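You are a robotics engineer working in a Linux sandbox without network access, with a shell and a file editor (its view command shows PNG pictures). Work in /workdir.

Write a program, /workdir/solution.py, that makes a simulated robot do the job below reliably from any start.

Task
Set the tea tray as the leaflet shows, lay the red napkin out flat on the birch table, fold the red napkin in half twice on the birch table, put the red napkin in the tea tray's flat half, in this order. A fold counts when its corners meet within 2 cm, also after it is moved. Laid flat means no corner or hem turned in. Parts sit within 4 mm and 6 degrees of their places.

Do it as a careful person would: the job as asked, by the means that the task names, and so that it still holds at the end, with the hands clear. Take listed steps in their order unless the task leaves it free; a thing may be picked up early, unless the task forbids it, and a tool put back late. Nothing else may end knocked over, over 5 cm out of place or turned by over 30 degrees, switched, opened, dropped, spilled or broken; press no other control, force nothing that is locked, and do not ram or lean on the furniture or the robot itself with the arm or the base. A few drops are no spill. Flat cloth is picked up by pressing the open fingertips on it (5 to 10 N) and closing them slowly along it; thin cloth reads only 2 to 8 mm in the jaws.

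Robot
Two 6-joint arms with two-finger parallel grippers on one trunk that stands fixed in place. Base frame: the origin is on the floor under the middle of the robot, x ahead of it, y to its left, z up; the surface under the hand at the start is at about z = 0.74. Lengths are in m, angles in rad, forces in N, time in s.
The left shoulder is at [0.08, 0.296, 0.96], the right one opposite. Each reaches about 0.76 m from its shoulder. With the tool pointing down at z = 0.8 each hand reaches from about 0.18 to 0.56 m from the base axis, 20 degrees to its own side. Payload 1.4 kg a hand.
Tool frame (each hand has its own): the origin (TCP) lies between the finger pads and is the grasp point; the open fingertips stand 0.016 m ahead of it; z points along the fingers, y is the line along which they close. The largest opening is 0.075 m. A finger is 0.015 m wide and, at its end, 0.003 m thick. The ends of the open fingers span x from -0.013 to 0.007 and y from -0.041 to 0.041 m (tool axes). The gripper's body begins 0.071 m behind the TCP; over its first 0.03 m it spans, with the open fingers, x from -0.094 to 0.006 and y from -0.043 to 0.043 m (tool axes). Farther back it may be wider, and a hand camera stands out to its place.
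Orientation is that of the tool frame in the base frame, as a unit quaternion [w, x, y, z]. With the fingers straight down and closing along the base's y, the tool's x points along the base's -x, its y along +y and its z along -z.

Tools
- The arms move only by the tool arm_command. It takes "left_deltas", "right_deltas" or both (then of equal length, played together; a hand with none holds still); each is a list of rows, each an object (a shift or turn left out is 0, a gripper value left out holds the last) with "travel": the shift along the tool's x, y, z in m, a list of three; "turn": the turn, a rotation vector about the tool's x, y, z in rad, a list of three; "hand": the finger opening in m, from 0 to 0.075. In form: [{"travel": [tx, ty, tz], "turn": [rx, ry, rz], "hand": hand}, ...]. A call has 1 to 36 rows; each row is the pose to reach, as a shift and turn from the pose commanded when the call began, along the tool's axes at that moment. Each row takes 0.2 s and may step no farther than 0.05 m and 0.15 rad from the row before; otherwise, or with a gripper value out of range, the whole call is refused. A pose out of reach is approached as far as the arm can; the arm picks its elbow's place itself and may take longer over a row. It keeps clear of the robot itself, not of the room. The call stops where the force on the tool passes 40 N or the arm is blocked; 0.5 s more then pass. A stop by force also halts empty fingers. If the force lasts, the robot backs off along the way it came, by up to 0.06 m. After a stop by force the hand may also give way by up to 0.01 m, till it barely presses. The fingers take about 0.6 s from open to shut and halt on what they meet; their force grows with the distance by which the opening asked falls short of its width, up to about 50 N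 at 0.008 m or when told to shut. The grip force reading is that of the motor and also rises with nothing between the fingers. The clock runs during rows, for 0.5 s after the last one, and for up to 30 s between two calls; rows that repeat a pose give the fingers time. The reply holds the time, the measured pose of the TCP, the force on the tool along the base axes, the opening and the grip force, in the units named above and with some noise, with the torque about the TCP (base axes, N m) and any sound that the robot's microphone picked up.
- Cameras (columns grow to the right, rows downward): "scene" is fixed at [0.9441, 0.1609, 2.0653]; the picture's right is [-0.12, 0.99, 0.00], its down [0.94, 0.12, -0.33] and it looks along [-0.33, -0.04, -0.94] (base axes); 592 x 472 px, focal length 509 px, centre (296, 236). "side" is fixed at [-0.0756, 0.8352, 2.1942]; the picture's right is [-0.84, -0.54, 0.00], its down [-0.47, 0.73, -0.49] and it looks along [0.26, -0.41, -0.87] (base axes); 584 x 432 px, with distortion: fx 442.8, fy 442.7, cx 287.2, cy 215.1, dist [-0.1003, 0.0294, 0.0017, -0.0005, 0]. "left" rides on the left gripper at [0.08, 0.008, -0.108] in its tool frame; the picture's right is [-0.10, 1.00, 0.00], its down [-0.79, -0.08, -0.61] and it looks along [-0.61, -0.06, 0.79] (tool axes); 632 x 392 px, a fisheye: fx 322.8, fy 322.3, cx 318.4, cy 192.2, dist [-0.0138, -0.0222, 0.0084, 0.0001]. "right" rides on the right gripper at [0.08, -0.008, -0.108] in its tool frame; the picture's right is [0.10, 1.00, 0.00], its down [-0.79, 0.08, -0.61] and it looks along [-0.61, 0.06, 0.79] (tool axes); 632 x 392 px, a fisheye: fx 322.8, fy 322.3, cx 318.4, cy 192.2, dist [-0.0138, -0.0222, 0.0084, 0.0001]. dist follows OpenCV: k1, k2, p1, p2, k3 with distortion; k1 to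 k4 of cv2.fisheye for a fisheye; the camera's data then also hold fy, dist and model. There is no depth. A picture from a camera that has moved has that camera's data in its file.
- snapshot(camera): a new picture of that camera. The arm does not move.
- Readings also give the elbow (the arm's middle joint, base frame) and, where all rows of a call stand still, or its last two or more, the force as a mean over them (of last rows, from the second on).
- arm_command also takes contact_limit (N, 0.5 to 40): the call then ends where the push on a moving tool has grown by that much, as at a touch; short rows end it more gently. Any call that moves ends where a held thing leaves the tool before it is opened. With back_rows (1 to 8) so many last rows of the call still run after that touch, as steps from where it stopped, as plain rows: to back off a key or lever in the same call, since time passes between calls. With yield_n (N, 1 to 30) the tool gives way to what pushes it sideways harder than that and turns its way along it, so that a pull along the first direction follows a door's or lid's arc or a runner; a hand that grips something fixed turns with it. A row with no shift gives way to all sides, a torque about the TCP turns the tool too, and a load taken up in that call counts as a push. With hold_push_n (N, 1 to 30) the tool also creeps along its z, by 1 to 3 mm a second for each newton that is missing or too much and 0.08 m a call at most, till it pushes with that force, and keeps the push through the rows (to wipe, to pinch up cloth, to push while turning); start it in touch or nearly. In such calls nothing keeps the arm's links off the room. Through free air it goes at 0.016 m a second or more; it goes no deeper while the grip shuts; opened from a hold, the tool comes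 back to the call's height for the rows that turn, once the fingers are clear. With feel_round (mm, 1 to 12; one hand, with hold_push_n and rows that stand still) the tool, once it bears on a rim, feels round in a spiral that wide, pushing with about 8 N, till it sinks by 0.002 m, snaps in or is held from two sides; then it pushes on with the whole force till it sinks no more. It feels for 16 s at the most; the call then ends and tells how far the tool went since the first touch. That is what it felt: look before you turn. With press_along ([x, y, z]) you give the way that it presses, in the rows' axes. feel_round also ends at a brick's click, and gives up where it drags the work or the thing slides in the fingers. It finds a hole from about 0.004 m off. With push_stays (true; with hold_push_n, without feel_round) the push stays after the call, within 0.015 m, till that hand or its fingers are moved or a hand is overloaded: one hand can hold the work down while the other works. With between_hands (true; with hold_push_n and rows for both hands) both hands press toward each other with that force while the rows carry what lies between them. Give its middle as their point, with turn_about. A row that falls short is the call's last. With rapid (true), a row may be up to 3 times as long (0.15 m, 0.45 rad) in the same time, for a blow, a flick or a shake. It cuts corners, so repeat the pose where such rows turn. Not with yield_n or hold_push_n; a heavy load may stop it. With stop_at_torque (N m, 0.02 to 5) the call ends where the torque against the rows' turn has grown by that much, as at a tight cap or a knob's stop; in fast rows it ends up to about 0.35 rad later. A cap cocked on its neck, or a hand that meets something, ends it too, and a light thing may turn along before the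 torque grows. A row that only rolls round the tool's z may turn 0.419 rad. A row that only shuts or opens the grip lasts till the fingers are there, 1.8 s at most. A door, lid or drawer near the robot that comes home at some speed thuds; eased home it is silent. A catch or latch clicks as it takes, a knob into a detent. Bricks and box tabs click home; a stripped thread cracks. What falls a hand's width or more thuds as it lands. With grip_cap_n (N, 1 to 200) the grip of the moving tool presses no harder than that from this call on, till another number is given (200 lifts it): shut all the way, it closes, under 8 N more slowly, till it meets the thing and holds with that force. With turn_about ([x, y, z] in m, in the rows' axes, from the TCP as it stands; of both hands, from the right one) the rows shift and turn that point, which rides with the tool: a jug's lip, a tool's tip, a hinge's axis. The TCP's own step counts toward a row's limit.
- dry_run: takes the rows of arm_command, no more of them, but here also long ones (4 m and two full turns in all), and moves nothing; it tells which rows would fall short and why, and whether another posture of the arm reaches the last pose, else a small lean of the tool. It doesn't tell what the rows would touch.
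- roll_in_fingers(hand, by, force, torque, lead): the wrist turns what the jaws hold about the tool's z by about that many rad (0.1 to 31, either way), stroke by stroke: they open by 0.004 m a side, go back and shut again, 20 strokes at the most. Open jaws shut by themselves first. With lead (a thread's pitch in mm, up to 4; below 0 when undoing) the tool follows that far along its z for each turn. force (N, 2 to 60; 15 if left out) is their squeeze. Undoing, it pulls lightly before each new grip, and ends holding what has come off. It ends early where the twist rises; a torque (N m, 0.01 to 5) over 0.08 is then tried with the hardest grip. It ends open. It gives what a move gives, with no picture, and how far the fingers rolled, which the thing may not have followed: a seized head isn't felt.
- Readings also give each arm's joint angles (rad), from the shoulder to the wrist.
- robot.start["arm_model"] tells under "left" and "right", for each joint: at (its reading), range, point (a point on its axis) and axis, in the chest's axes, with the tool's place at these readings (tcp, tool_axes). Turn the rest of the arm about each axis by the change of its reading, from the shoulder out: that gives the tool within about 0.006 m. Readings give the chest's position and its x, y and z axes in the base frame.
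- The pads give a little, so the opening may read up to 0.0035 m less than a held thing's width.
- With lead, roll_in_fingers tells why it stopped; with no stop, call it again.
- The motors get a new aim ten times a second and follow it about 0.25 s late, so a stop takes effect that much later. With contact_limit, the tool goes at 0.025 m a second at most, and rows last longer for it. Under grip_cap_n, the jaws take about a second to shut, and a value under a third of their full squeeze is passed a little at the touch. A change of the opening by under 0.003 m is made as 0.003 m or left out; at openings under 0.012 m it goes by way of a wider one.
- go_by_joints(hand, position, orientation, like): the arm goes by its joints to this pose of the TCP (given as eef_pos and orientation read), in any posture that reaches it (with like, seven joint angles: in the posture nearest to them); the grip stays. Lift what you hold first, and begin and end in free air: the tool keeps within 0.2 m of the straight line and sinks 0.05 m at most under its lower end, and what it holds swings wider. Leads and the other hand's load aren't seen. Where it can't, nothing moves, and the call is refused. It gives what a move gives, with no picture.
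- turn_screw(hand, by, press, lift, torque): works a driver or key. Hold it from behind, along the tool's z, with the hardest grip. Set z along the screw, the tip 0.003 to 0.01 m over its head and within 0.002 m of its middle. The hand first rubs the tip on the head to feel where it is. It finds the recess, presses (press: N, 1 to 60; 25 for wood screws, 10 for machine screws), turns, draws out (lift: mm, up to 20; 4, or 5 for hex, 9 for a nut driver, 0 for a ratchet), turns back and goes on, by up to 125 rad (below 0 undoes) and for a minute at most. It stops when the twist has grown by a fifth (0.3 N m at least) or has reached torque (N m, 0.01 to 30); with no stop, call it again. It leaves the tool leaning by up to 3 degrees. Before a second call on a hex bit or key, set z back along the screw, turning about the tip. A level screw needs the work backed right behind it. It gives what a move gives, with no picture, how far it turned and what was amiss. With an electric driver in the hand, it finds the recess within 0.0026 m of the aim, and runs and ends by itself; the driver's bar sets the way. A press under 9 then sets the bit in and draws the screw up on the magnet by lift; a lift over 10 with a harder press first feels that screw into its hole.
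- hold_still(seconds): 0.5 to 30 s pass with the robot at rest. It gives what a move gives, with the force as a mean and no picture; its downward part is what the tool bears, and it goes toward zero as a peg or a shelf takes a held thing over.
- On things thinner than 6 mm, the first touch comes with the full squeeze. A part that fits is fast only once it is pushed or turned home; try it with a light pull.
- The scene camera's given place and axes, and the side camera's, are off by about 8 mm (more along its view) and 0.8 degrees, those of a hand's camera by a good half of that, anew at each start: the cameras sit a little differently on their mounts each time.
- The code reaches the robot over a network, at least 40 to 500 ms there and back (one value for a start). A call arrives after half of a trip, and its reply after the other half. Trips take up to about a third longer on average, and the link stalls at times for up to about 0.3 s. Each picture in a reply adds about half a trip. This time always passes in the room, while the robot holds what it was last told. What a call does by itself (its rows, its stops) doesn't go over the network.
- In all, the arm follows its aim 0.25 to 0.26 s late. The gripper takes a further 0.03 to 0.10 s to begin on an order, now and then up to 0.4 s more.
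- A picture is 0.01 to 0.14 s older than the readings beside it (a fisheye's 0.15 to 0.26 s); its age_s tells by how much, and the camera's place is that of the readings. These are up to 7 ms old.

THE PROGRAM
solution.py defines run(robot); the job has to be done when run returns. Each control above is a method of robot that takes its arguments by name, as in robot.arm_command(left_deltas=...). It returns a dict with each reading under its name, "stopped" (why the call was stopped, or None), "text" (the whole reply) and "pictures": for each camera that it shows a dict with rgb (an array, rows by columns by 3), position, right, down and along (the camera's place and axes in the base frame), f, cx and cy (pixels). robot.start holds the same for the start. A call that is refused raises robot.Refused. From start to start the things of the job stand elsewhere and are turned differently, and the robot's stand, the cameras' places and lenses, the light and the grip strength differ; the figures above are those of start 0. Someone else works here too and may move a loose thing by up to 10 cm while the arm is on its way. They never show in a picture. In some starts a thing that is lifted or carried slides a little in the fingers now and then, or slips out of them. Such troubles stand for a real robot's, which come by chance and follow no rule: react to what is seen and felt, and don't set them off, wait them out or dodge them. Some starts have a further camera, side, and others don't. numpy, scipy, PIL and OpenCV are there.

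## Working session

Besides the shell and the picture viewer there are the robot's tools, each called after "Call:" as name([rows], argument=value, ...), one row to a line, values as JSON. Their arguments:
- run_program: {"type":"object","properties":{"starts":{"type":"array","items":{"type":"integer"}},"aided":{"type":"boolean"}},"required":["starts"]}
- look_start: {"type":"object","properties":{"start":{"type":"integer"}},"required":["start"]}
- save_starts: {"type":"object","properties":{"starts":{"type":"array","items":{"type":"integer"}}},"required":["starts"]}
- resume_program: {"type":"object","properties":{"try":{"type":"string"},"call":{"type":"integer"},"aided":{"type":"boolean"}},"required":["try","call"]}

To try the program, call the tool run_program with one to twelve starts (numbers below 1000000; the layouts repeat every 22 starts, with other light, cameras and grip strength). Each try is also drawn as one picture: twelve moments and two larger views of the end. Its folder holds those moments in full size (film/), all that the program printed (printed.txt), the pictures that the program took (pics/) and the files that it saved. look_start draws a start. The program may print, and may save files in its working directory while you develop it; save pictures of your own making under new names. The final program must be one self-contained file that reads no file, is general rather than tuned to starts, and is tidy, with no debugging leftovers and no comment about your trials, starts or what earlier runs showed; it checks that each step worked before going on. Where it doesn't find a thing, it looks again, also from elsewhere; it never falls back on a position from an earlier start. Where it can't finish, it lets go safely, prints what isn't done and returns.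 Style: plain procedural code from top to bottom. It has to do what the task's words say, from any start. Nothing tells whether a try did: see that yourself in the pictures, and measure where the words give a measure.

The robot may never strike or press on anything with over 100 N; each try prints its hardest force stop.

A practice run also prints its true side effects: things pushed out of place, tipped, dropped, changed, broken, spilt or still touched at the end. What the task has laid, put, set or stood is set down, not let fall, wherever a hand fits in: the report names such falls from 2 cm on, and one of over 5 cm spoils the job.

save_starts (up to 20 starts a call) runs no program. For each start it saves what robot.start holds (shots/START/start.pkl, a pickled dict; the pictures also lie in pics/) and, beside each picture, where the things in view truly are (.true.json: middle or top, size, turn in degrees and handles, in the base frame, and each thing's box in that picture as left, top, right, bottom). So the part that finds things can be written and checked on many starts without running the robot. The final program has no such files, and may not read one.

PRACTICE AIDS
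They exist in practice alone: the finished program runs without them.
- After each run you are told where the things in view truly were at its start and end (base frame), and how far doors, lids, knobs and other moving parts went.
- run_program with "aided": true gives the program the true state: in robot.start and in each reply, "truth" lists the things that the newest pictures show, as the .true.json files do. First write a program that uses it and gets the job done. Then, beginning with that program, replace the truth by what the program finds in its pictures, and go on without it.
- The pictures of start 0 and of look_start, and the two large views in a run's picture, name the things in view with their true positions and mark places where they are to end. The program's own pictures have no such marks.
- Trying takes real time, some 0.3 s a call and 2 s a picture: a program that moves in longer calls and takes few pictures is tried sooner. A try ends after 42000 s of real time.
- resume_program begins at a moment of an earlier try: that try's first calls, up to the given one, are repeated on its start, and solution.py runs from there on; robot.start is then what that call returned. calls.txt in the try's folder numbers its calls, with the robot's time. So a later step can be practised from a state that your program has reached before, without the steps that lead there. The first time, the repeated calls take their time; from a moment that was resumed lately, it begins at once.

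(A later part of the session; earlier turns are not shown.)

```bash
cd /workdir && ls . src exp runs && cat build.py && cat src/a_base.py
```

```text
.:
ba.py
ba2.py
ba3.py
ba4.py
ba5.py
build.py
cams.pkl
corr.pkl
dv.py
exp
fing.py
kin.py
lib.py
o1.txt
o2.txt
pics
runs
shots
solution.py
src
src_dev.py
start0
t1.py
t10.py
t11.py
t12.py
t13.py
t2.py
t3.py
t4.py
t5.py
t6.py
t7.py
t8.py
t9.py
tl.py
v
vis.py

exp:
base.py
c1.py
e1.py
e2.py
e3.py
e4.py
p1.py

runs:
003_start0
004_start13
004_start3
004_start5
005_start13
005_start3
006_start3
007_start25
007_start3
007_start47
008_start0
008_start18
008_start2
008_start7
009_start0
009_start2
010_start1
010_start12
010_start15
010_start3
010_start4
010_start6
010_start7
010_start9

src:
a_base.py
b_vision.py
c_room.py
d_parts.py
#!/usr/bin/env python3
import sys,glob
final='--final' in sys.argv; extra=[a for a in sys.argv[1:] if not a.startswith('--')]
s=''.join(open(f).read() for f in sorted(glob.glob('src/*.py')))
if final: s=''.join(l for l in s.splitlines(True) if not l.rstrip().endswith('#DBG')).rstrip()+'\n'
else:
    open('lib.py','w').write(s+'\ndef run(robot): pass\n'*('def run(' not in s)+open('src_dev.py').read())
    s+=''.join(open(f).read() for f in extra)+open('src_dev.py').read()
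compile(s,'solution.py','exec')
if '--lib' not in sys.argv: open('solution.py','w').write(s)
"""Set the tea tray, lay the napkin flat, fold it twice and put it in the tray.

Poses are 4 x 4 matrices in the base frame; lengths are in metres and angles in radians.
The dict `w` holds all that the program knows about the robot and the room.
"""
import cv2
import numpy as np
from scipy.optimize import least_squares
from scipy.spatial.transform import Rotation

HANDS = ("left", "right")
JOINTS = [0, 1, 3, 4, 5, 6]            # the readings list a seventh joint, which is rigid
TABLE_Z = 0.74
OPEN = 0.075
TIP = 0.016                            # the fingertips stand this far ahead of the TCP
UP = np.array([0.0, 0.0, 1.0])
DEG = np.pi / 180


# ---------------------------------------------------------------- geometry

def unit(v):
    v = np.asarray(v, float)
    return v / np.maximum(np.linalg.norm(v, axis=-1, keepdims=True), 1e-12)


def rot(v):
    """Rotation matrix of a rotation vector."""
    x, y, z = v
    angle = np.sqrt(x * x + y * y + z * z) + 1e-12
    k = np.array([[0, -z, y], [z, 0, -x], [-y, x, 0]]) / angle
    return np.eye(3) + np.sin(angle) * k + (1 - np.cos(angle)) * k @ k


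def rotvec(matrix):
    return Rotation.from_matrix(matrix).as_rotvec()


def pose(position=(0, 0, 0), turn=np.eye(3)):
    matrix = np.eye(4)
    matrix[:3, :3], matrix[:3, 3] = turn, position
    return matrix


def small_motion(x):
    return pose(x[:3], rot(x[3:6]))


def on_table(place):
    """Pose of a thing that lies on the table at (x, y, yaw)."""
    return pose((place[0], place[1], TABLE_Z), rot((0, 0, place[2])))


def inverse(matrix):
    return pose(-matrix[:3, :3].T @ matrix[:3, 3], matrix[:3, :3].T)


def apply(matrix, points):
    return np.asarray(points, float) @ matrix[:3, :3].T + matrix[:3, 3]


def shifted(matrix, by):
    return pose(matrix[:3, 3] + by, matrix[:3, :3])


def tool(azimuth, lean):
    """Tool axes: level fingers that point down, leaned by `lean` toward `azimuth`."""
    return rot((0, 0, azimuth)) @ rot((0, -lean, 0)) @ np.diag([-1.0, 1.0, -1.0])


def between(a, b, share):
    turn = rot(share * rotvec(b[:3, :3] @ a[:3, :3].T))
    return pose(a[:3, 3] + share * (b[:3, 3] - a[:3, 3]), turn @ a[:3, :3])


def apart(a, b):
    """Distance and angle between two poses."""
    return np.linalg.norm(a[:3, 3] - b[:3, 3]), np.linalg.norm(rotvec(a[:3, :3] @ b[:3, :3].T))


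# ---------------------------------------------------------------- the arms' kinematics

def forward(arm, q):
    """Tool pose and the joints' places for joint angles q."""
    turn, shift, places = np.eye(3), np.zeros(3), []
    for point, axis, angle in zip(arm["points"], arm["axes"], q - arm["at"]):
        places.append(turn @ point + shift)
        step = rot(turn @ axis * angle)
        turn, shift = step @ turn, step @ (shift - places[-1]) + places[-1]
    return pose(shift, turn) @ arm["tool"], np.array(places)


def make_arm(start, hand):
    """Link lengths and joint directions, from the model that the robot gives of itself."""
    model, chest = start["arm_model"][hand], np.array(start["chest position"])
    arm = {"points": np.array(model["point"])[JOINTS] + chest, "axes": unit(np.array(model["axis"])[JOINTS]),
           "at": np.array(model["at"])[JOINTS], "range": np.array(model["range"])[JOINTS],
           "tool": pose(model["tcp"] + chest, Rotation.from_matrix(np.transpose(model["tool_axes"])).as_matrix())}
    square = np.array([0, 0, np.pi / 2, 0, np.pi / 2, 0])
    tip, places = forward(arm, square)
    axes = [rotvec(forward(arm, square + step)[0][:3, :3] @ tip[:3, :3].T) for step in np.eye(6)]
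    wrist = np.array([places[4, 0], places[0, 1], places[5, 2]])
    fore = places[3] - places[2]
    arm.update(base=places[0], shoulder=places[1] - places[0], upper=places[2, 2] - places[1, 2],
               fore=np.hypot(fore[0], fore[2]), crank=np.arctan2(fore[2], fore[0]), link=wrist[0] - places[3, 0],
               wrist=apply(inverse(tip), wrist), signs=np.sign([axes[0][2], axes[4][2], axes[5][0]]))
    return arm


def solve_joints(arm, target):
    """Joint angles for a tool pose, and how far the nearest joint is from its end (below 0: out of reach)."""
    wrist = apply(target, arm["wrist"]) - arm["base"]
    swing = np.arctan2(wrist[1], wrist[0])
    back = rot((0, 0, -swing))
    axes, wrist = back @ target[:3, :3], back @ wrist
    pitch, yaw = np.arctan2(-axes[2, 2], axes[0, 2]), np.arcsin(np.clip(axes[1, 2], -1, 1))
    axes = rot((0, 0, -yaw)) @ rot((0, -pitch, 0)) @ axes
    out, _, high = wrist - arm["shoulder"] - arm["link"] * np.array([np.cos(pitch), 0, -np.sin(pitch)])
    cosine = (out ** 2 + high ** 2 - arm["upper"] ** 2 - arm["fore"] ** 2) / (2 * arm["upper"] * arm["fore"])
    bend = np.arccos(np.clip(cosine, -1, 1))
    lift = np.arctan2(out, high) - np.arctan2(arm["fore"] * np.sin(bend), arm["upper"] + arm["fore"] * np.cos(bend))
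    elbow = bend + arm["crank"]
    q = np.array([arm["signs"][0] * swing, lift, elbow, pitch - lift - elbow + np.pi / 2,
                  np.pi / 2 + arm["signs"][1] * yaw, arm["signs"][2] * np.arctan2(axes[2, 1], axes[1, 1])])
    stretch = (1 - cosine) * 2 - 0.04
    return q, min(np.min(q - arm["range"][:, 0]), np.min(arm["range"][:, 1] - q), stretch)


# Per arm: joint offsets (6), sag of the three lifting joints (3), the base's seat (6), the camera's seat (6).
ARM_SIGMA = np.r_[[0.05] * 6, [0.04] * 3, [0.006] * 3, [0.012] * 3, 0.0035, 0.0035, 0.006, [0.006] * 3]


def correction(arm, errors, q):
    """The motion that takes the tool from where it is read to where it is."""
    read, places = forward(arm, q)
    levers = np.linalg.norm(apply(read, (-0.04, 0, -0.15))[:2] - places[1:4, :2], axis=1) - (0.3, 0.3, 0.06)
    offsets = errors[:6] + np.r_[0, errors[6:9] * levers * 3, 0, 0]
    seat = pose(arm["base"]) @ small_motion(errors[9:15]) @ pose(-arm["base"])
    return seat @ forward(arm, q + offsets)[0] @ inverse(read)


def best_correction(w, hand, q):
    """The same, with what the hand's last picture added."""
    return w["local"][hand] @ correction(w["arms"][hand], w["errors"][hand], q)


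def as_read(w, hand, target):
    """The pose that the arm will read when its tool truly is at `target`."""
    read = target
    for _ in range(3):
        read = inverse(best_correction(w, hand, solve_joints(w["arms"][hand], read)[0])) @ target
    return read


def joint_room(w, hand, target):
    return solve_joints(w["arms"][hand], as_read(w, hand, target))[1]


def joints_now(w, hand):
    return np.array(w["reading"][hand + "_joint angles"])[JOINTS]


def read_pose(w, hand):
    s, x, y, z = w["reading"][hand + "_orientation"]
    return pose(w["reading"][hand + "_eef_pos"], Rotation.from_quat([x, y, z, s]).as_matrix())


def hand_pose(w, hand):
    return best_correction(w, hand, joints_now(w, hand)) @ read_pose(w, hand)


def opening(w, hand):
    return w["reading"][hand + "_width"]


# ---------------------------------------------------------------- moving

def play(w, paths, grips=None, **options):
    """Run rows of tool poses, one list per hand; `grips` holds an opening, or one per row. True if all ran."""
    count = max(len(path) for path in paths.values())
    for first in range(0, count, 36):
        rows = {}
        for hand, path in paths.items():
            rows[hand + "_deltas"] = []
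            origin = inverse(w["commanded"][hand])
            for index in range(first, min(first + 36, count)):
                w["commanded"][hand] = as_read(w, hand, path[min(index, len(path) - 1)])
                step = origin @ w["commanded"][hand]
                row = {"travel": step[:3, 3].tolist(), "turn": rotvec(step[:3, :3]).tolist()}
                if grips and hand in grips:
                    row["hand"] = float(np.clip(np.broadcast_to(grips[hand], count)[index], 0, OPEN))
                rows[hand + "_deltas"].append(row)
        w["reading"] = w["robot"].arm_command(**rows, **options)
        cut_short = bool(w["reading"]["stopped"]) or "out of reach" in w["reading"]["text"]
        if cut_short or "hold_push_n" in options:
            for hand in paths:
                w["commanded"][hand] = read_pose(w, hand)
        if cut_short:
            return False
    return True


def aim(w, hand):
    """Where the tool has been told to be."""
    commanded = w["commanded"][hand]
    return best_correction(w, hand, solve_joints(w["arms"][hand], commanded)[0]) @ commanded


def rows_along(routes, speed):
    """Rows that lead each hand through its list of poses, in step, with a soft start and end."""
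    legs = [max(max(apart(a, b)[0] / speed, apart(a, b)[1] / min(0.6, 5 * speed)) for a, b in pairs) + 1e-6
            for pairs in zip(*[zip(route, route[1:]) for route in routes.values()])]
    marks = np.r_[0, np.cumsum(legs)]
    count = int(np.ceil(marks[-1] / 0.2))
    pace = np.r_[0.5, np.ones(count - 1), 0.5] if count > 1 else np.ones(1)
    steps = np.interp(np.cumsum(pace) / pace.sum() * marks[-1], marks, np.arange(len(marks)))
    legs = np.minimum(steps.astype(int), len(legs) - 1)
    return {hand: [between(route[leg], route[leg + 1], step - leg) for step, leg in zip(steps, legs)]
            for hand, route in routes.items()}


def move_hands(w, routes, speed=0.2, grips=None, rest=0, **options):
    """Move one or both hands through their lists of poses."""
    paths = rows_along({hand: [aim(w, hand)] + list(route) for hand, route in routes.items()}, speed)
    return play(w, {hand: path + path[-1:] * rest for hand, path in paths.items()}, grips, **options)


def move(w, hand, *route, speed=0.2, grip=None, rest=0, **options):
    return move_hands(w, {hand: route}, speed, None if grip is None else {hand: grip}, rest, **options)


def settle(w, targets, within=0.001, tries=3):
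    """Take up what friction leaves between the hands and their targets."""
    for _ in range(tries):
        off = {hand: apart(hand_pose(w, hand), target) for hand, target in targets.items()}
        print("    settle", {h: (round(o[0] * 1000, 1), round(o[1] / DEG, 1)) for h, o in off.items()})  #DBG
        late = [hand for hand in targets if off[hand][0] > within or off[hand][1] > 15 * within]
        if not late:
            break
        for hand in late:
            w["commanded"][hand] = read_pose(w, hand)
        move_hands(w, {hand: [targets[hand]] for hand in late}, speed=0.05, rest=1)


def set_grip(w, hand, width, rows=2, **options):
    return play(w, {hand: [aim(w, hand)] * rows}, {hand: width}, **options)


def make_world(robot):
    w = {"robot": robot, "reading": robot.start, "arms": {hand: make_arm(robot.start, hand) for hand in HANDS},
         "errors": {hand: np.zeros(len(ARM_SIGMA)) for hand in HANDS},
         "local": {hand: np.eye(4) for hand in HANDS}, "parts": {}, "set": [],
         "fixed": [name for name in robot.start["pictures"] if name not in HANDS]}
    w["errors"].update({name: np.zeros(6) for name in w["fixed"]})
    w["commanded"] = {hand: read_pose(w, hand) for hand in HANDS}
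    w["mounts"] = {hand: inverse(read_pose(w, hand)) @ stated_pose(robot.start["pictures"][hand]) for hand in HANDS}
    return w
```

```bash
cd /workdir && cat src/b_vision.py
```

```text
# ---------------------------------------------------------------- cameras

def stated_pose(picture):
    axes = np.transpose([picture["right"], picture["down"], picture["along"]])
    return pose(picture["position"], Rotation.from_matrix(axes).as_matrix())


def take(w, name):
    """A new picture, with its lens and what is needed to work out where it was taken from."""
    picture = w["robot"].snapshot(camera=name)["pictures"][name]
    view = {"name": name, "rgb": picture["rgb"].astype(np.float32), "stated": stated_pose(picture),
            "focal": np.array([picture["f"], picture.get("fy", picture["f"])]),
            "centre": np.array([picture["cx"], picture["cy"]]) - 0.5,
            "dist": picture.get("dist"), "fisheye": picture.get("model") == "fisheye",
            "joints": {hand: joints_now(w, hand) for hand in HANDS},
            "openings": {hand: opening(w, hand) for hand in HANDS}}
    view["pose"] = camera_pose(w, view, w["errors"][name])
    view["free"] = free_area(w, view)
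    return view


def camera_pose(w, view, errors):
    name = view["name"]
    if name in HANDS:
        return correction(w["arms"][name], errors, view["joints"][name]) @ view["stated"] @ small_motion(errors[15:])
    return view["stated"] @ small_motion(errors)


def lens(view, local):
    """Pixels of points that are given in the camera's own axes."""
    x, y, z = local[..., 0], local[..., 1], local[..., 2]
    k = view["dist"]
    if view["fisheye"]:
        radius = np.hypot(x, y) + 1e-12
        angle = np.arctan2(radius, z)
        a2 = np.minimum(angle * angle, 2.2)
        scale = angle * (1 + a2 * (k[0] + a2 * (k[1] + a2 * (k[2] + a2 * k[3])))) / radius
        x, y = x * scale, y * scale
    else:
        x, y = x / np.maximum(z, 0.01), y / np.maximum(z, 0.01)
        if k is not None:
            r2 = np.minimum(x * x + y * y, 1.5)
            scale = 1 + r2 * (k[0] + r2 * (k[1] + r2 * k[4]))
            x, y = (x * scale + 2 * k[2] * x * y + k[3] * (r2 + 2 * x * x),
                    y * scale + 2 * k[3] * x * y + k[2] * (r2 + 2 * y * y))
    return np.stack([x, y], -1) * view["focal"] + view["centre"]


def project(view, points, camera=None):
    return lens(view, apply(inverse(view["pose"] if camera is None else camera), points))


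def sample(image, pixels):
    """Image values at any array of pixels; zero outside the picture."""
    shape = pixels.shape[:-1]
    flat = np.clip(pixels.reshape(-1, 2), -9, 9999).astype(np.float32)
    grid = np.vstack([flat, np.zeros((1000 - len(flat) % 1000, 2), np.float32)]).reshape(-1, 1000, 2)
    values = cv2.remap(image, grid, None, cv2.INTER_LINEAR)
    return values.reshape((-1,) + image.shape[2:])[:len(flat)].reshape(shape + image.shape[2:])


def box_corners(xs, ys, zs):
    return np.array([(x, y, z) for x in xs for y in ys for z in zs], float)


def hand_solids(width):
    """Convex pieces of the gripper in the tool frame: two fingers, the body, the camera on its stalk."""
    fingers = [np.vstack([box_corners((-0.006, 0.007), (inner, inner + side * 0.003), (TIP,)),
                          box_corners((-0.032, 0.007), (inner, inner + side * 0.009), (-0.02,)),
                          box_corners((-0.088, 0.007), (inner, inner + side * 0.027), (-0.062,))])
               for side, inner in ((-1, -width / 2), (1, width / 2))]
    pieces = [finger[part] for finger in fingers for part in (slice(0, 8), slice(4, 12))]
    return pieces + [box_corners((-0.094, 0.008), (-0.05, 0.05), (-0.062, -0.1))]


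def paint_out(mask, view, camera, points):
    """Clear from a mask the picture of a convex solid."""
    shares = np.linspace(0, 1, 6)[:, None, None, None]
    local = apply(inverse(camera), (points[:, None] * shares + points[None] * (1 - shares)).reshape(-1, 3))
    local = local[local[:, 2] > 0.005]
    if len(local):
        cv2.fillConvexPoly(mask, cv2.convexHull(np.clip(lens(view, local), -3000, 3000).astype(np.int32)), 0)


def free_area(w, view):
    """1 where the picture shows the room, 0 where the robot or the lens's rim is in the way."""
    mask = np.ones(view["rgb"].shape[:2], np.uint8)
    if view["fisheye"]:
        rows, columns = np.indices(mask.shape)
        mask[np.hypot(columns - view["centre"][0], rows - view["centre"][1]) > view["focal"][0]] = 0
    for hand in HANDS:
        tip, places = forward(w["arms"][hand], view["joints"][hand] + w["errors"][hand][:6])
        if hand == view["name"]:
            for solid in hand_solids(view["openings"][hand]):
                paint_out(mask, view, w["mounts"][hand] @ small_motion(w["errors"][hand][15:]), solid)
            continue
        stalk = box_corners((0.0, 0.105), (-0.022, 0.022), (-0.1, -0.135))
        for solid in hand_solids(view["openings"][hand]) + [stalk]:
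            paint_out(mask, view, view["pose"], apply(tip, solid))
        ball = 0.05 * unit(box_corners((-1, 0, 1), (-1, 0, 1), (-1, 0, 1)))[::2]
        chain = np.vstack([places[1:], apply(tip, (-0.044, 0, -0.1))])
        for a, b in zip(chain, chain[1:]):
            paint_out(mask, view, view["pose"], np.vstack([a + ball, b + ball]))
    margin = 9 if view["name"] in HANDS else 5
    return cv2.erode(mask, np.ones((margin, margin), np.uint8), borderValue=0).astype(np.float32)


# ---------------------------------------------------------------- fitting outlines to pictures
# An outline is an array with one row per point: place (3), direction of the edge (3), outward
# direction (3), and the colour step that is expected on going outward (3; zeros for any step).

GAMMA = 2.2                                # a lens blurs light, so edges are placed in light, not in pixel values
ANY = (0, 0, 0)
BRIGHTER = np.array([0.5, 0.5, 0.0])


def outline_of(points, along, outward, step):
    return np.hstack([np.broadcast_to(np.asarray(a, float), np.shape(points)) for a in (points, along, outward, step)])


def edge(a, b, outward, step, count=24):
    return outline_of(np.linspace(a, b, count), unit(np.subtract(b, a)), outward, step)


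def spokes(count):
    angles = np.arange(count) * 2 * np.pi / count
    return np.stack([np.cos(angles), np.sin(angles), 0 * angles], 1)


def ring(centre, radius, step, count=40):
    outward = spokes(count)
    return outline_of(centre + radius * outward, outward[:, [1, 0, 2]] * (-1, 1, 0), outward, step)


def placed(matrix, outline):
    turn = matrix[:3, :3].T
    return np.hstack([apply(matrix, outline[:, :3]), outline[:, 3:6] @ turn, outline[:, 6:9] @ turn, outline[:, 9:]])


def in_picture(view, camera, outline):
    """Pixels of an outline, and its outward normals in the picture."""
    points = outline[:, :3]
    pixels, ahead, outside = project(view, [points, points + 1e-4 * outline[:, 3:6], points + 1e-4 * outline[:, 6:9]],
                                     camera)
    normals = unit((ahead - pixels)[:, ::-1] * (1, -1))
    return pixels, normals * np.where(np.sum((outside - pixels) * normals, 1) < 0, -1, 1)[:, None]


def hidden(points, eye, drums):
    """Which points are hidden from the eye by drums, each given as (pose, radius, foot, top)."""
    covered = np.zeros(len(points), bool)
    for frame, radius, foot, top in drums:
        start = apply(inverse(frame), points)
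        ray = apply(inverse(frame), eye) - start + 1e-9
        square, dot = np.sum(ray[:, :2] ** 2, 1), np.sum(start[:, :2] * ray[:, :2], 1)
        root = np.sqrt(np.maximum(dot ** 2 - square * (np.sum(start[:, :2] ** 2, 1) - (radius - 0.0002) ** 2), 0))
        levels = np.sort((np.array([[foot + 0.0002], [top - 0.0002]]) - start[:, 2]) / ray[:, 2], 0)
        covered |= (np.maximum(np.maximum((-dot - root) / square, levels[0]), 0)
                    < np.minimum(np.minimum((-dot + root) / square, levels[1]), 1))
    return covered


def step_strength(steps, expected):
    """How well colour steps (points, ..., 3) agree with the steps expected at those points."""
    expected = expected.reshape((len(expected),) + (1,) * (steps.ndim - 2) + (3,))
    return np.where(expected.any(-1), np.sum(steps * expected, -1), np.linalg.norm(steps, axis=-1) / 1.7)


def find_edges(image, pixels, normals, expected, reach):
    """Offsets along the normals to the best edges within `reach` pixels, and the edges' strengths."""
    offsets = np.arange(-reach - 1.5, reach + 1.51, 0.5)
    line = pixels[:, None] + offsets[None, :, None] * normals[:, None]
    sideways = (normals[:, ::-1] * (1, -1))[:, None]
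    light = (sample(image, np.array([line - sideways, line, line + sideways])) ** GAMMA).mean(0) + 100
    profile = light * light.mean(1, keepdims=True) ** (1 / GAMMA - 1) / GAMMA
    strength, offsets = step_strength(profile[:, 4:] - profile[:, :-4], expected), offsets[3:-3]
    before, here, after = strength[:, :-2], strength[:, 1:-1], strength[:, 2:]
    merit = np.where((here >= before) & (here > after), np.sqrt(np.maximum(here, 0)), 0)
    best = np.arange(len(pixels)), np.argmax(merit * np.exp(-0.5 * (offsets / (0.8 * reach)) ** 2), 1)
    bend = np.minimum(before[best] - 2 * here[best] + after[best], -1e-6)
    fine = np.clip(0.25 * (before[best] - after[best]) / bend, -0.25, 0.25)
    return offsets[best[1]] + fine, merit[best] ** 2


def fit(x, sigma, models, reaches, expected=None):
    """Adjust parameters x until outlines lie on the edges in their pictures.

    Each model is (view, indices of the parameters it uses, function of x that gives the camera's pose, the
    outline and the drums that may hide it). Returns x, its covariance, and for each model which points
    were looked for and which of them were found.
    """
    expected = x if expected is None else expected
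    for reach in reaches:
        systems = []
        for view, used, model in models:
            camera, outline, drums = model(x)
            pixels, normals = in_picture(view, camera, outline)
            seen = ~hidden(outline[:, :3], camera[:3, 3], drums) & (sample(view["free"], pixels) > 0.99)
            offsets, strengths = find_edges(view["rgb"], pixels, normals, outline[:, 9:], reach)
            slopes = np.zeros((len(pixels), len(x)))
            for index in used:
                camera, outline, _ = model(x + 1e-6 * (np.arange(len(x)) == index))
                slopes[:, index] = np.sum((project(view, outline[:, :3], camera) - pixels) * normals, 1) / 1e-6
            systems.append((slopes, offsets, seen * np.clip((strengths - 3) / 12, 0, 1), seen))
        slopes, offsets, weights, _ = (np.concatenate(part) for part in zip(*systems))
        change = np.zeros(len(x))
        for spread in (0.7, 0.45, 0.3, 0.2, 0.2):
            trust = weights / (1 + ((offsets - slopes @ change) / (spread * reach)) ** 2) ** 2
            normal = slopes.T @ (slopes * trust[:, None]) + np.diag(sigma ** -2.0)
            change = np.linalg.solve(normal, slopes.T @ (offsets * trust) + (expected - x) / sigma ** 2)
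        x = x + change
    found = [(seen, (weights > 0.25) & (np.abs(offsets - slopes @ change) < 0.9))
             for slopes, offsets, weights, seen in systems]
    return x, np.linalg.inv(normal), found


def agreement(found):
    """The share of the points looked for that were found, and their number."""
    hits = sum(int(good.sum()) for _, good in found)
    return hits / max(1, sum(int(seen.sum()) for seen, _ in found)), hits


def match_scores(view, outline, candidates, blur, camera=None):
    """How well an outline fits at each set of candidate points (candidates, points, 3)."""
    camera = view["pose"] if camera is None else camera
    image = np.log(cv2.GaussianBlur(view["rgb"], (0, 0), blur) + 20)
    normals = 1.3 * blur * in_picture(view, camera, outline)[1]
    pixels = project(view, candidates, camera)
    steps = sample(image, pixels + normals) - sample(image, pixels - normals)
    strength = np.clip(step_strength(steps.swapaxes(0, 1), outline[:, 9:]).T, -0.1, 0.25)
    free = cv2.erode(view["free"], np.ones((int(2 * blur) + 1,) * 2, np.uint8), borderValue=0)
    return np.sum(strength * sample(free, pixels), 1)


def grid(*ranges):
    """All combinations of values from -limit to limit, for ranges given as (limit, step)."""
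    axes = [np.arange(-round(limit / step), round(limit / step) + 1) * step for limit, step in ranges]
    return np.stack(np.meshgrid(*axes, indexing="ij"), -1).reshape(-1, len(ranges))


def top_view(view, image, xs, ys, height=0.0):
    """An image of a view redrawn on a level plane; rows run along xs and columns along ys."""
    x, y = np.meshgrid(xs, ys, indexing="ij")
    return sample(image, project(view, np.stack([x, y, np.full_like(x, TABLE_Z + height)], -1)))
```

```bash
cd /workdir && cat src/c_room.py
```

```text
# ---------------------------------------------------------------- table, drying board and tray

TABLE = np.array([0.4, 0.6])             # half sizes
BOARD = np.array([0.039, 0.2495])
TRAY = np.array([0.1094, 0.1854])
BOARD_TOP = 0.008
TRAY_FLOOR, TRAY_INSERT, TRAY_RIM = 0.005, 0.0143, 0.021
TRAY_INSIDE = np.array([0.104, 0.1798])
INSERT_EDGE = 0.0266                       # the flat half lies to the right of this line
RECESSES = {"mint tea tin": (0.0525, 0.1408, 0.0254), "sugar pot": (0.0524, 0.0613, 0.0224),
            "tea cup": (-0.0521, 0.1048, 0.0294)}
FURNITURE = ("table", "board", "tray")


def box_outline(half, height, eye, step, counts, inset):
    """The silhouette of a flat box: its foot on the sides that face the eye, its top on the others."""
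    edges = []
    for axis in (0, 1):
        for side in (-1, 1):
            outward, along = side * np.eye(3)[axis], np.eye(3)[1 - axis] * (half[1 - axis] - inset)
            middle = outward * half[axis] + UP * (0 if side * eye[axis] > half[axis] else height)
            edges.append(edge(middle - along, middle + along, outward, step, counts[axis]))
    return np.vstack(edges)


def furniture_outline(name, eye):
    """The outline of the table, board or tray in its own frame, for an eye given in that frame."""
    if name == "table":
        return box_outline(TABLE, 0, eye, -BRIGHTER, (50, 30), 0.02)
    if name == "board":
        return box_outline(BOARD, BOARD_TOP, eye, (0.3, 0.0, -1.0), (36, 8), 0.008)
    edges = [ring((x, y, TRAY_INSERT), radius, BRIGHTER) for x, y, radius in RECESSES.values()]
    edges.append(edge((-0.09, INSERT_EDGE, TRAY_INSERT), (0.09, INSERT_EDGE, TRAY_INSERT), (0, 1, 0), BRIGHTER))
    for side in (-1, 1):
        x, z = side * TRAY_INSIDE[0], TRAY_RIM if side * eye[0] > TRAY_INSIDE[0] else TRAY_INSERT
        edges.append(edge((x, 0.035, z), (x, 0.165, z), (-side, 0, 0), BRIGHTER, 16))
    y, z = TRAY_INSIDE[1], TRAY_RIM if eye[1] > TRAY_INSIDE[1] else TRAY_INSERT
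    edges.append(edge((-0.09, y, z), (0.09, y, z), (0, -1, 0), BRIGHTER, 16))
    return np.vstack(edges + [box_outline(TRAY, TRAY_RIM, eye, BRIGHTER, (24, 14), 0.015)])


def room_outline(places, camera, names=FURNITURE):
    frames = {name: on_table(places[name]) for name in names}
    return np.vstack([placed(frame, furniture_outline(name, apply(inverse(frame), camera[:3, 3])))
                      for name, frame in frames.items()])


def search_furniture(view, name, around, ranges, blur):
    """The best place (x, y, yaw) of the table, board or tray in a picture, among those round a given one."""
    best = (-np.inf, None)
    shifts = grid(*ranges[:2])
    for (yaw,) in grid(ranges[2]):
        place = np.add(around, (0, 0, yaw))
        outline = room_outline({name: place}, view["pose"], [name])[::2]
        scores = match_scores(view, outline, outline[:, :3] + np.c_[shifts, 0 * shifts[:, 0]][:, None], blur)
        if scores.max() > best[0]:
            best = (scores.max(), place + np.r_[shifts[scores.argmax()], 0])
    return best[1]


def fit_furniture(view, name, place):
    """Refine the place of the table, board or tray in one picture; also tells how well it fits."""
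    def model(x):
        return view["pose"], room_outline({name: x}, view["pose"], [name]), []

    place, _, found = fit(place, np.array([0.02, 0.02, 0.1]), [(view, range(3), model)], (5, 4, 3, 2, 2))
    return place, agreement(found)[0]


def find_furniture(w, view, name):
    """Look for the table, board or tray anywhere before the robot."""
    if name == "table":
        around, ranges = (0.65, 0.0, 0), ((0.3, 0.012), (0.4, 0.012), (9 * DEG, 1.5 * DEG))
    else:
        around = w["places"]["table"] + (-0.15, 0, 0)
        ranges = ((0.24, 0.008), (0.4, 0.008), (36 * DEG if name == "tray" else 12 * DEG, 3 * DEG))
    place = search_furniture(view, name, around, ranges, 2.0)
    place = search_furniture(view, name, place, ((0.012, 0.003), (0.012, 0.003), (3 * DEG, DEG)), 1.0)
    return fit_furniture(view, name, place)


# ---------------------------------------------------------------- calibration

def finger_outline(width):
    """The fingertips as their own camera sees them, in the tool frame."""
    back = np.linspace(0.05, 1, 14)
    z, edges = TIP - 0.036 * back, []
    for side in (-1, 1):
        outer = np.c_[0.007 + 0 * z, side * (width / 2 + 0.0014 + 0.0046 * back + 0.0027 * back ** 2), z]
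        inner = np.c_[-0.0056 - 0.0262 * back, side * width / 2 + 0 * z, z]
        end = np.array([0.0047, side * (width / 2 + 0.001), TIP])
        edges += [outline_of(outer, unit(np.gradient(outer, axis=0)), (0, side, 0), BRIGHTER),
                  outline_of(inner, unit(np.gradient(inner, axis=0)), (0, -side, 0), BRIGHTER),
                  edge(end - (0, 0.0004, 0), end + (0, 0.0004, 0), (0.8, 0, 0.6), BRIGHTER, 4)]
    return np.vstack(edges)


def finger_view(w, hand, views):
    """The mean of a hand's pictures, in which only its fingers stay sharp; sets the camera's seat by them."""
    view = dict(views[0], rgb=np.mean([v["rgb"] for v in views], 0), free=np.ones_like(views[0]["free"]))
    outline, mount = finger_outline(view["openings"][hand]), w["mounts"][hand]
    shifts = grid((0.012, 0.001), (0.012, 0.001), (0.018, 0.002))
    scores = match_scores(view, outline, outline[:, :3] - (shifts @ mount[:3, :3].T)[:, None], 1.5, mount)
    w["errors"][hand][15:] = np.r_[shifts[scores.argmax()], 0, 0, 0]
    return view


def rough_turn(w, view):
    """The turn of a hand camera about its own place that best lays the room's outline on the picture."""
    camera = view["pose"]
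    for limit, step, blur in ((9 * DEG, 1.5 * DEG, 5.0), (1.5 * DEG, 0.5 * DEG, 2.0)):
        outline = room_outline(w["places"], camera)[::2]
        turns = Rotation.from_rotvec(grid((limit, step), (limit, step), (limit, step))).as_matrix()
        candidates = (outline[:, :3] - camera[:3, 3]) @ turns + camera[:3, 3]
        best = turns[match_scores(view, outline, candidates, blur, camera).argmax()]
        camera = pose(camera[:3, 3], best @ camera[:3, :3])
    return camera


def adjust(w, views, fingers, reaches):
    """Fit the arms' and cameras' errors and the furniture's places to all pictures at once."""
    blocks = {name: (w["places"][name], w["places"][name], np.array([0.05, 0.05, 0.1])) for name in FURNITURE}
    for name, errors in w["errors"].items():
        sigma = ARM_SIGMA if name in HANDS else np.r_[0.008, 0.008, 0.016, [0.014] * 3]
        blocks[name] = (errors, 0 * errors, sigma)
    ends = np.cumsum([len(block[0]) for block in blocks.values()])
    where = {name: np.arange(end - len(blocks[name][0]), end) for name, end in zip(blocks, ends)}

    def room_model(view):
        def model(x):
            camera = camera_pose(w, view, x[where[view["name"]]])
            return camera, room_outline({name: x[where[name]] for name in FURNITURE}, camera), []
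        return view, np.r_[np.arange(9), where[view["name"]]], model

    def finger_model(view):
        hand = view["name"]
        outline = np.tile(finger_outline(view["openings"][hand]), (3, 1))
        return view, where[hand][15:], lambda x: (w["mounts"][hand] @ small_motion(x[where[hand][15:]]), outline, [])

    x, expected, sigma = (np.concatenate(part) for part in zip(*blocks.values()))
    models = [room_model(view) for view in views] + [finger_model(view) for view in fingers]
    x, _, found = fit(x, sigma, models, reaches, expected)
    w["places"].update({name: x[where[name]] for name in FURNITURE})
    w["errors"].update({name: x[where[name]] for name in w["errors"]})
    for view in views:
        view["pose"] = camera_pose(w, view, w["errors"][view["name"]])
        view["free"] = free_area(w, view)
    return found


def first_errors(w, hand, views):
    """Start an arm's errors from the camera poses that its pictures suggest one by one."""
    seen = []
    for view in views:
        view["free"] = free_area(w, view)
        start = rough_turn(w, view)

        def model(x):
            return start @ small_motion(x), room_outline(w["places"], start), []

        x, covariance, found = fit(np.zeros(6), np.r_[[0.02] * 3, [0.05] * 3], [(view, range(6), model)],
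                                   (12, 9, 7, 5, 4, 3, 2))
        if agreement(found)[0] > 0.45:
            seen.append((view, start @ small_motion(x), np.sqrt(np.diag(covariance)) + np.r_[[0.005] * 3, [0.01] * 3]))
    free = np.arange(15)

    def misfit(x):
        errors = np.r_[x, w["errors"][hand][15:]]
        gaps = [(inverse(camera) @ camera_pose(w, view, errors), sigma) for view, camera, sigma in seen]
        return np.concatenate([x / ARM_SIGMA[free]] + [np.r_[gap[:3, 3], rotvec(gap[:3, :3])] / s for gap, s in gaps])

    w["errors"][hand][free] = least_squares(misfit, np.zeros(15), x_scale=ARM_SIGMA[free], loss="soft_l1").x


def reachable_look(w, hand, position, azimuth, lean):
    """A pose to look from: the one asked for, leaned farther out and drawn in as the arm needs."""
    position = np.array(position, float)
    for _ in range(12):
        for extra in (0, 5 * DEG, 10 * DEG, 15 * DEG):
            target = pose(position, tool(azimuth, lean + extra))
            if joint_room(w, hand, target) > 0.08:
                return target
        position[:2] -= 0.02 * unit(position[:2] - w["arms"][hand]["base"][:2])
    return target


def park(w, hands=HANDS):
    """Take hands up and out to their own sides."""
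    routes = {}
    for hand in hands:
        side, here = 1 if hand == "left" else -1, aim(w, hand)
        high = shifted(here, UP * max(0, 0.92 - here[2, 3]))
        routes[hand] = [high, pose((0.22, side * 0.46, 1.0), tool(side * 45 * DEG, 0))]
    move_hands(w, routes, grips={hand: OPEN for hand in hands}, rest=1)


def calibration_poses(w):
    board, tray, table = (w["places"][name] for name in ("board", "tray", "table"))
    near, right = table[0] - TABLE[0], table[1] - TABLE[1]
    looks = {"left": [(board[0] - 0.04, board[1] + 0.17, 0.96, 15, -10), (board[0] - 0.04, board[1], 0.97, 0, -10),
                      (board[0] - 0.04, board[1] - 0.19, 0.96, -15, -10), (near + 0.15, board[1] - 0.25, 0.92, -60, 15),
                      (tray[0] - 0.08, tray[1] - 0.06, 0.9, 30, 10), (tray[0] - 0.02, tray[1] + 0.12, 0.88, 15, 30),
                      (tray[0] - 0.08, tray[1] + 0.22, 0.92, -35, 10)],
             "right": [(near + 0.1, board[1] - 0.35, 0.95, 60, 0), (near + 0.2, board[1] - 0.36, 0.89, 70, 25),
                       (near + 0.1, board[1] - 0.42, 0.92, 15, -10), (near + 0.04, right + 0.16, 0.95, -40, -15),
                       (near + 0.2, right + 0.25, 0.9, 80, 15), (near + 0.03, right + 0.25, 0.98, 30, -10)]}
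    return {hand: [reachable_look(w, hand, look[:3], look[3] * DEG, look[4] * DEG) for look in looks[hand]]
            for hand in HANDS}


def calibrate(w):
    """Find the furniture, and learn from it how the cameras and the arms differ from their readings."""
    park(w)
    for _ in range(3):
        fixed = [take(w, name) for name in w["fixed"]]
        w["places"] = {}
        for name in FURNITURE:
            w["places"][name], share = find_furniture(w, fixed[0], name)
            print(name, w["places"][name], share)  #DBG
        views, fingers = {}, []
        for hand, targets in calibration_poses(w).items():
            views[hand] = []
            for target in targets:
                move(w, hand, target, grip=OPEN, rest=2)
                views[hand].append(take(w, hand))
            park(w, [hand])
            fingers.append(finger_view(w, hand, views[hand]))
            first_errors(w, hand, views[hand])
        everything = fixed[:1] + views["left"] + views["right"]
        for view in everything:
            view["pose"] = camera_pose(w, view, w["errors"][view["name"]])
        found = adjust(w, everything, fingers, (12, 9, 7, 5, 4, 3, 2, 2))
        shares = [agreement([one])[0] for one in found]
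        print("calibration", np.round(shares, 2), w["places"], w["errors"])  #DBG
        if np.mean(shares) > 0.6 and min(shares[-2:]) > 0.5:
            return views["left"][:3] + fixed[:1]
    raise RuntimeError("the table, the drying board and the tray could not be made out")
```

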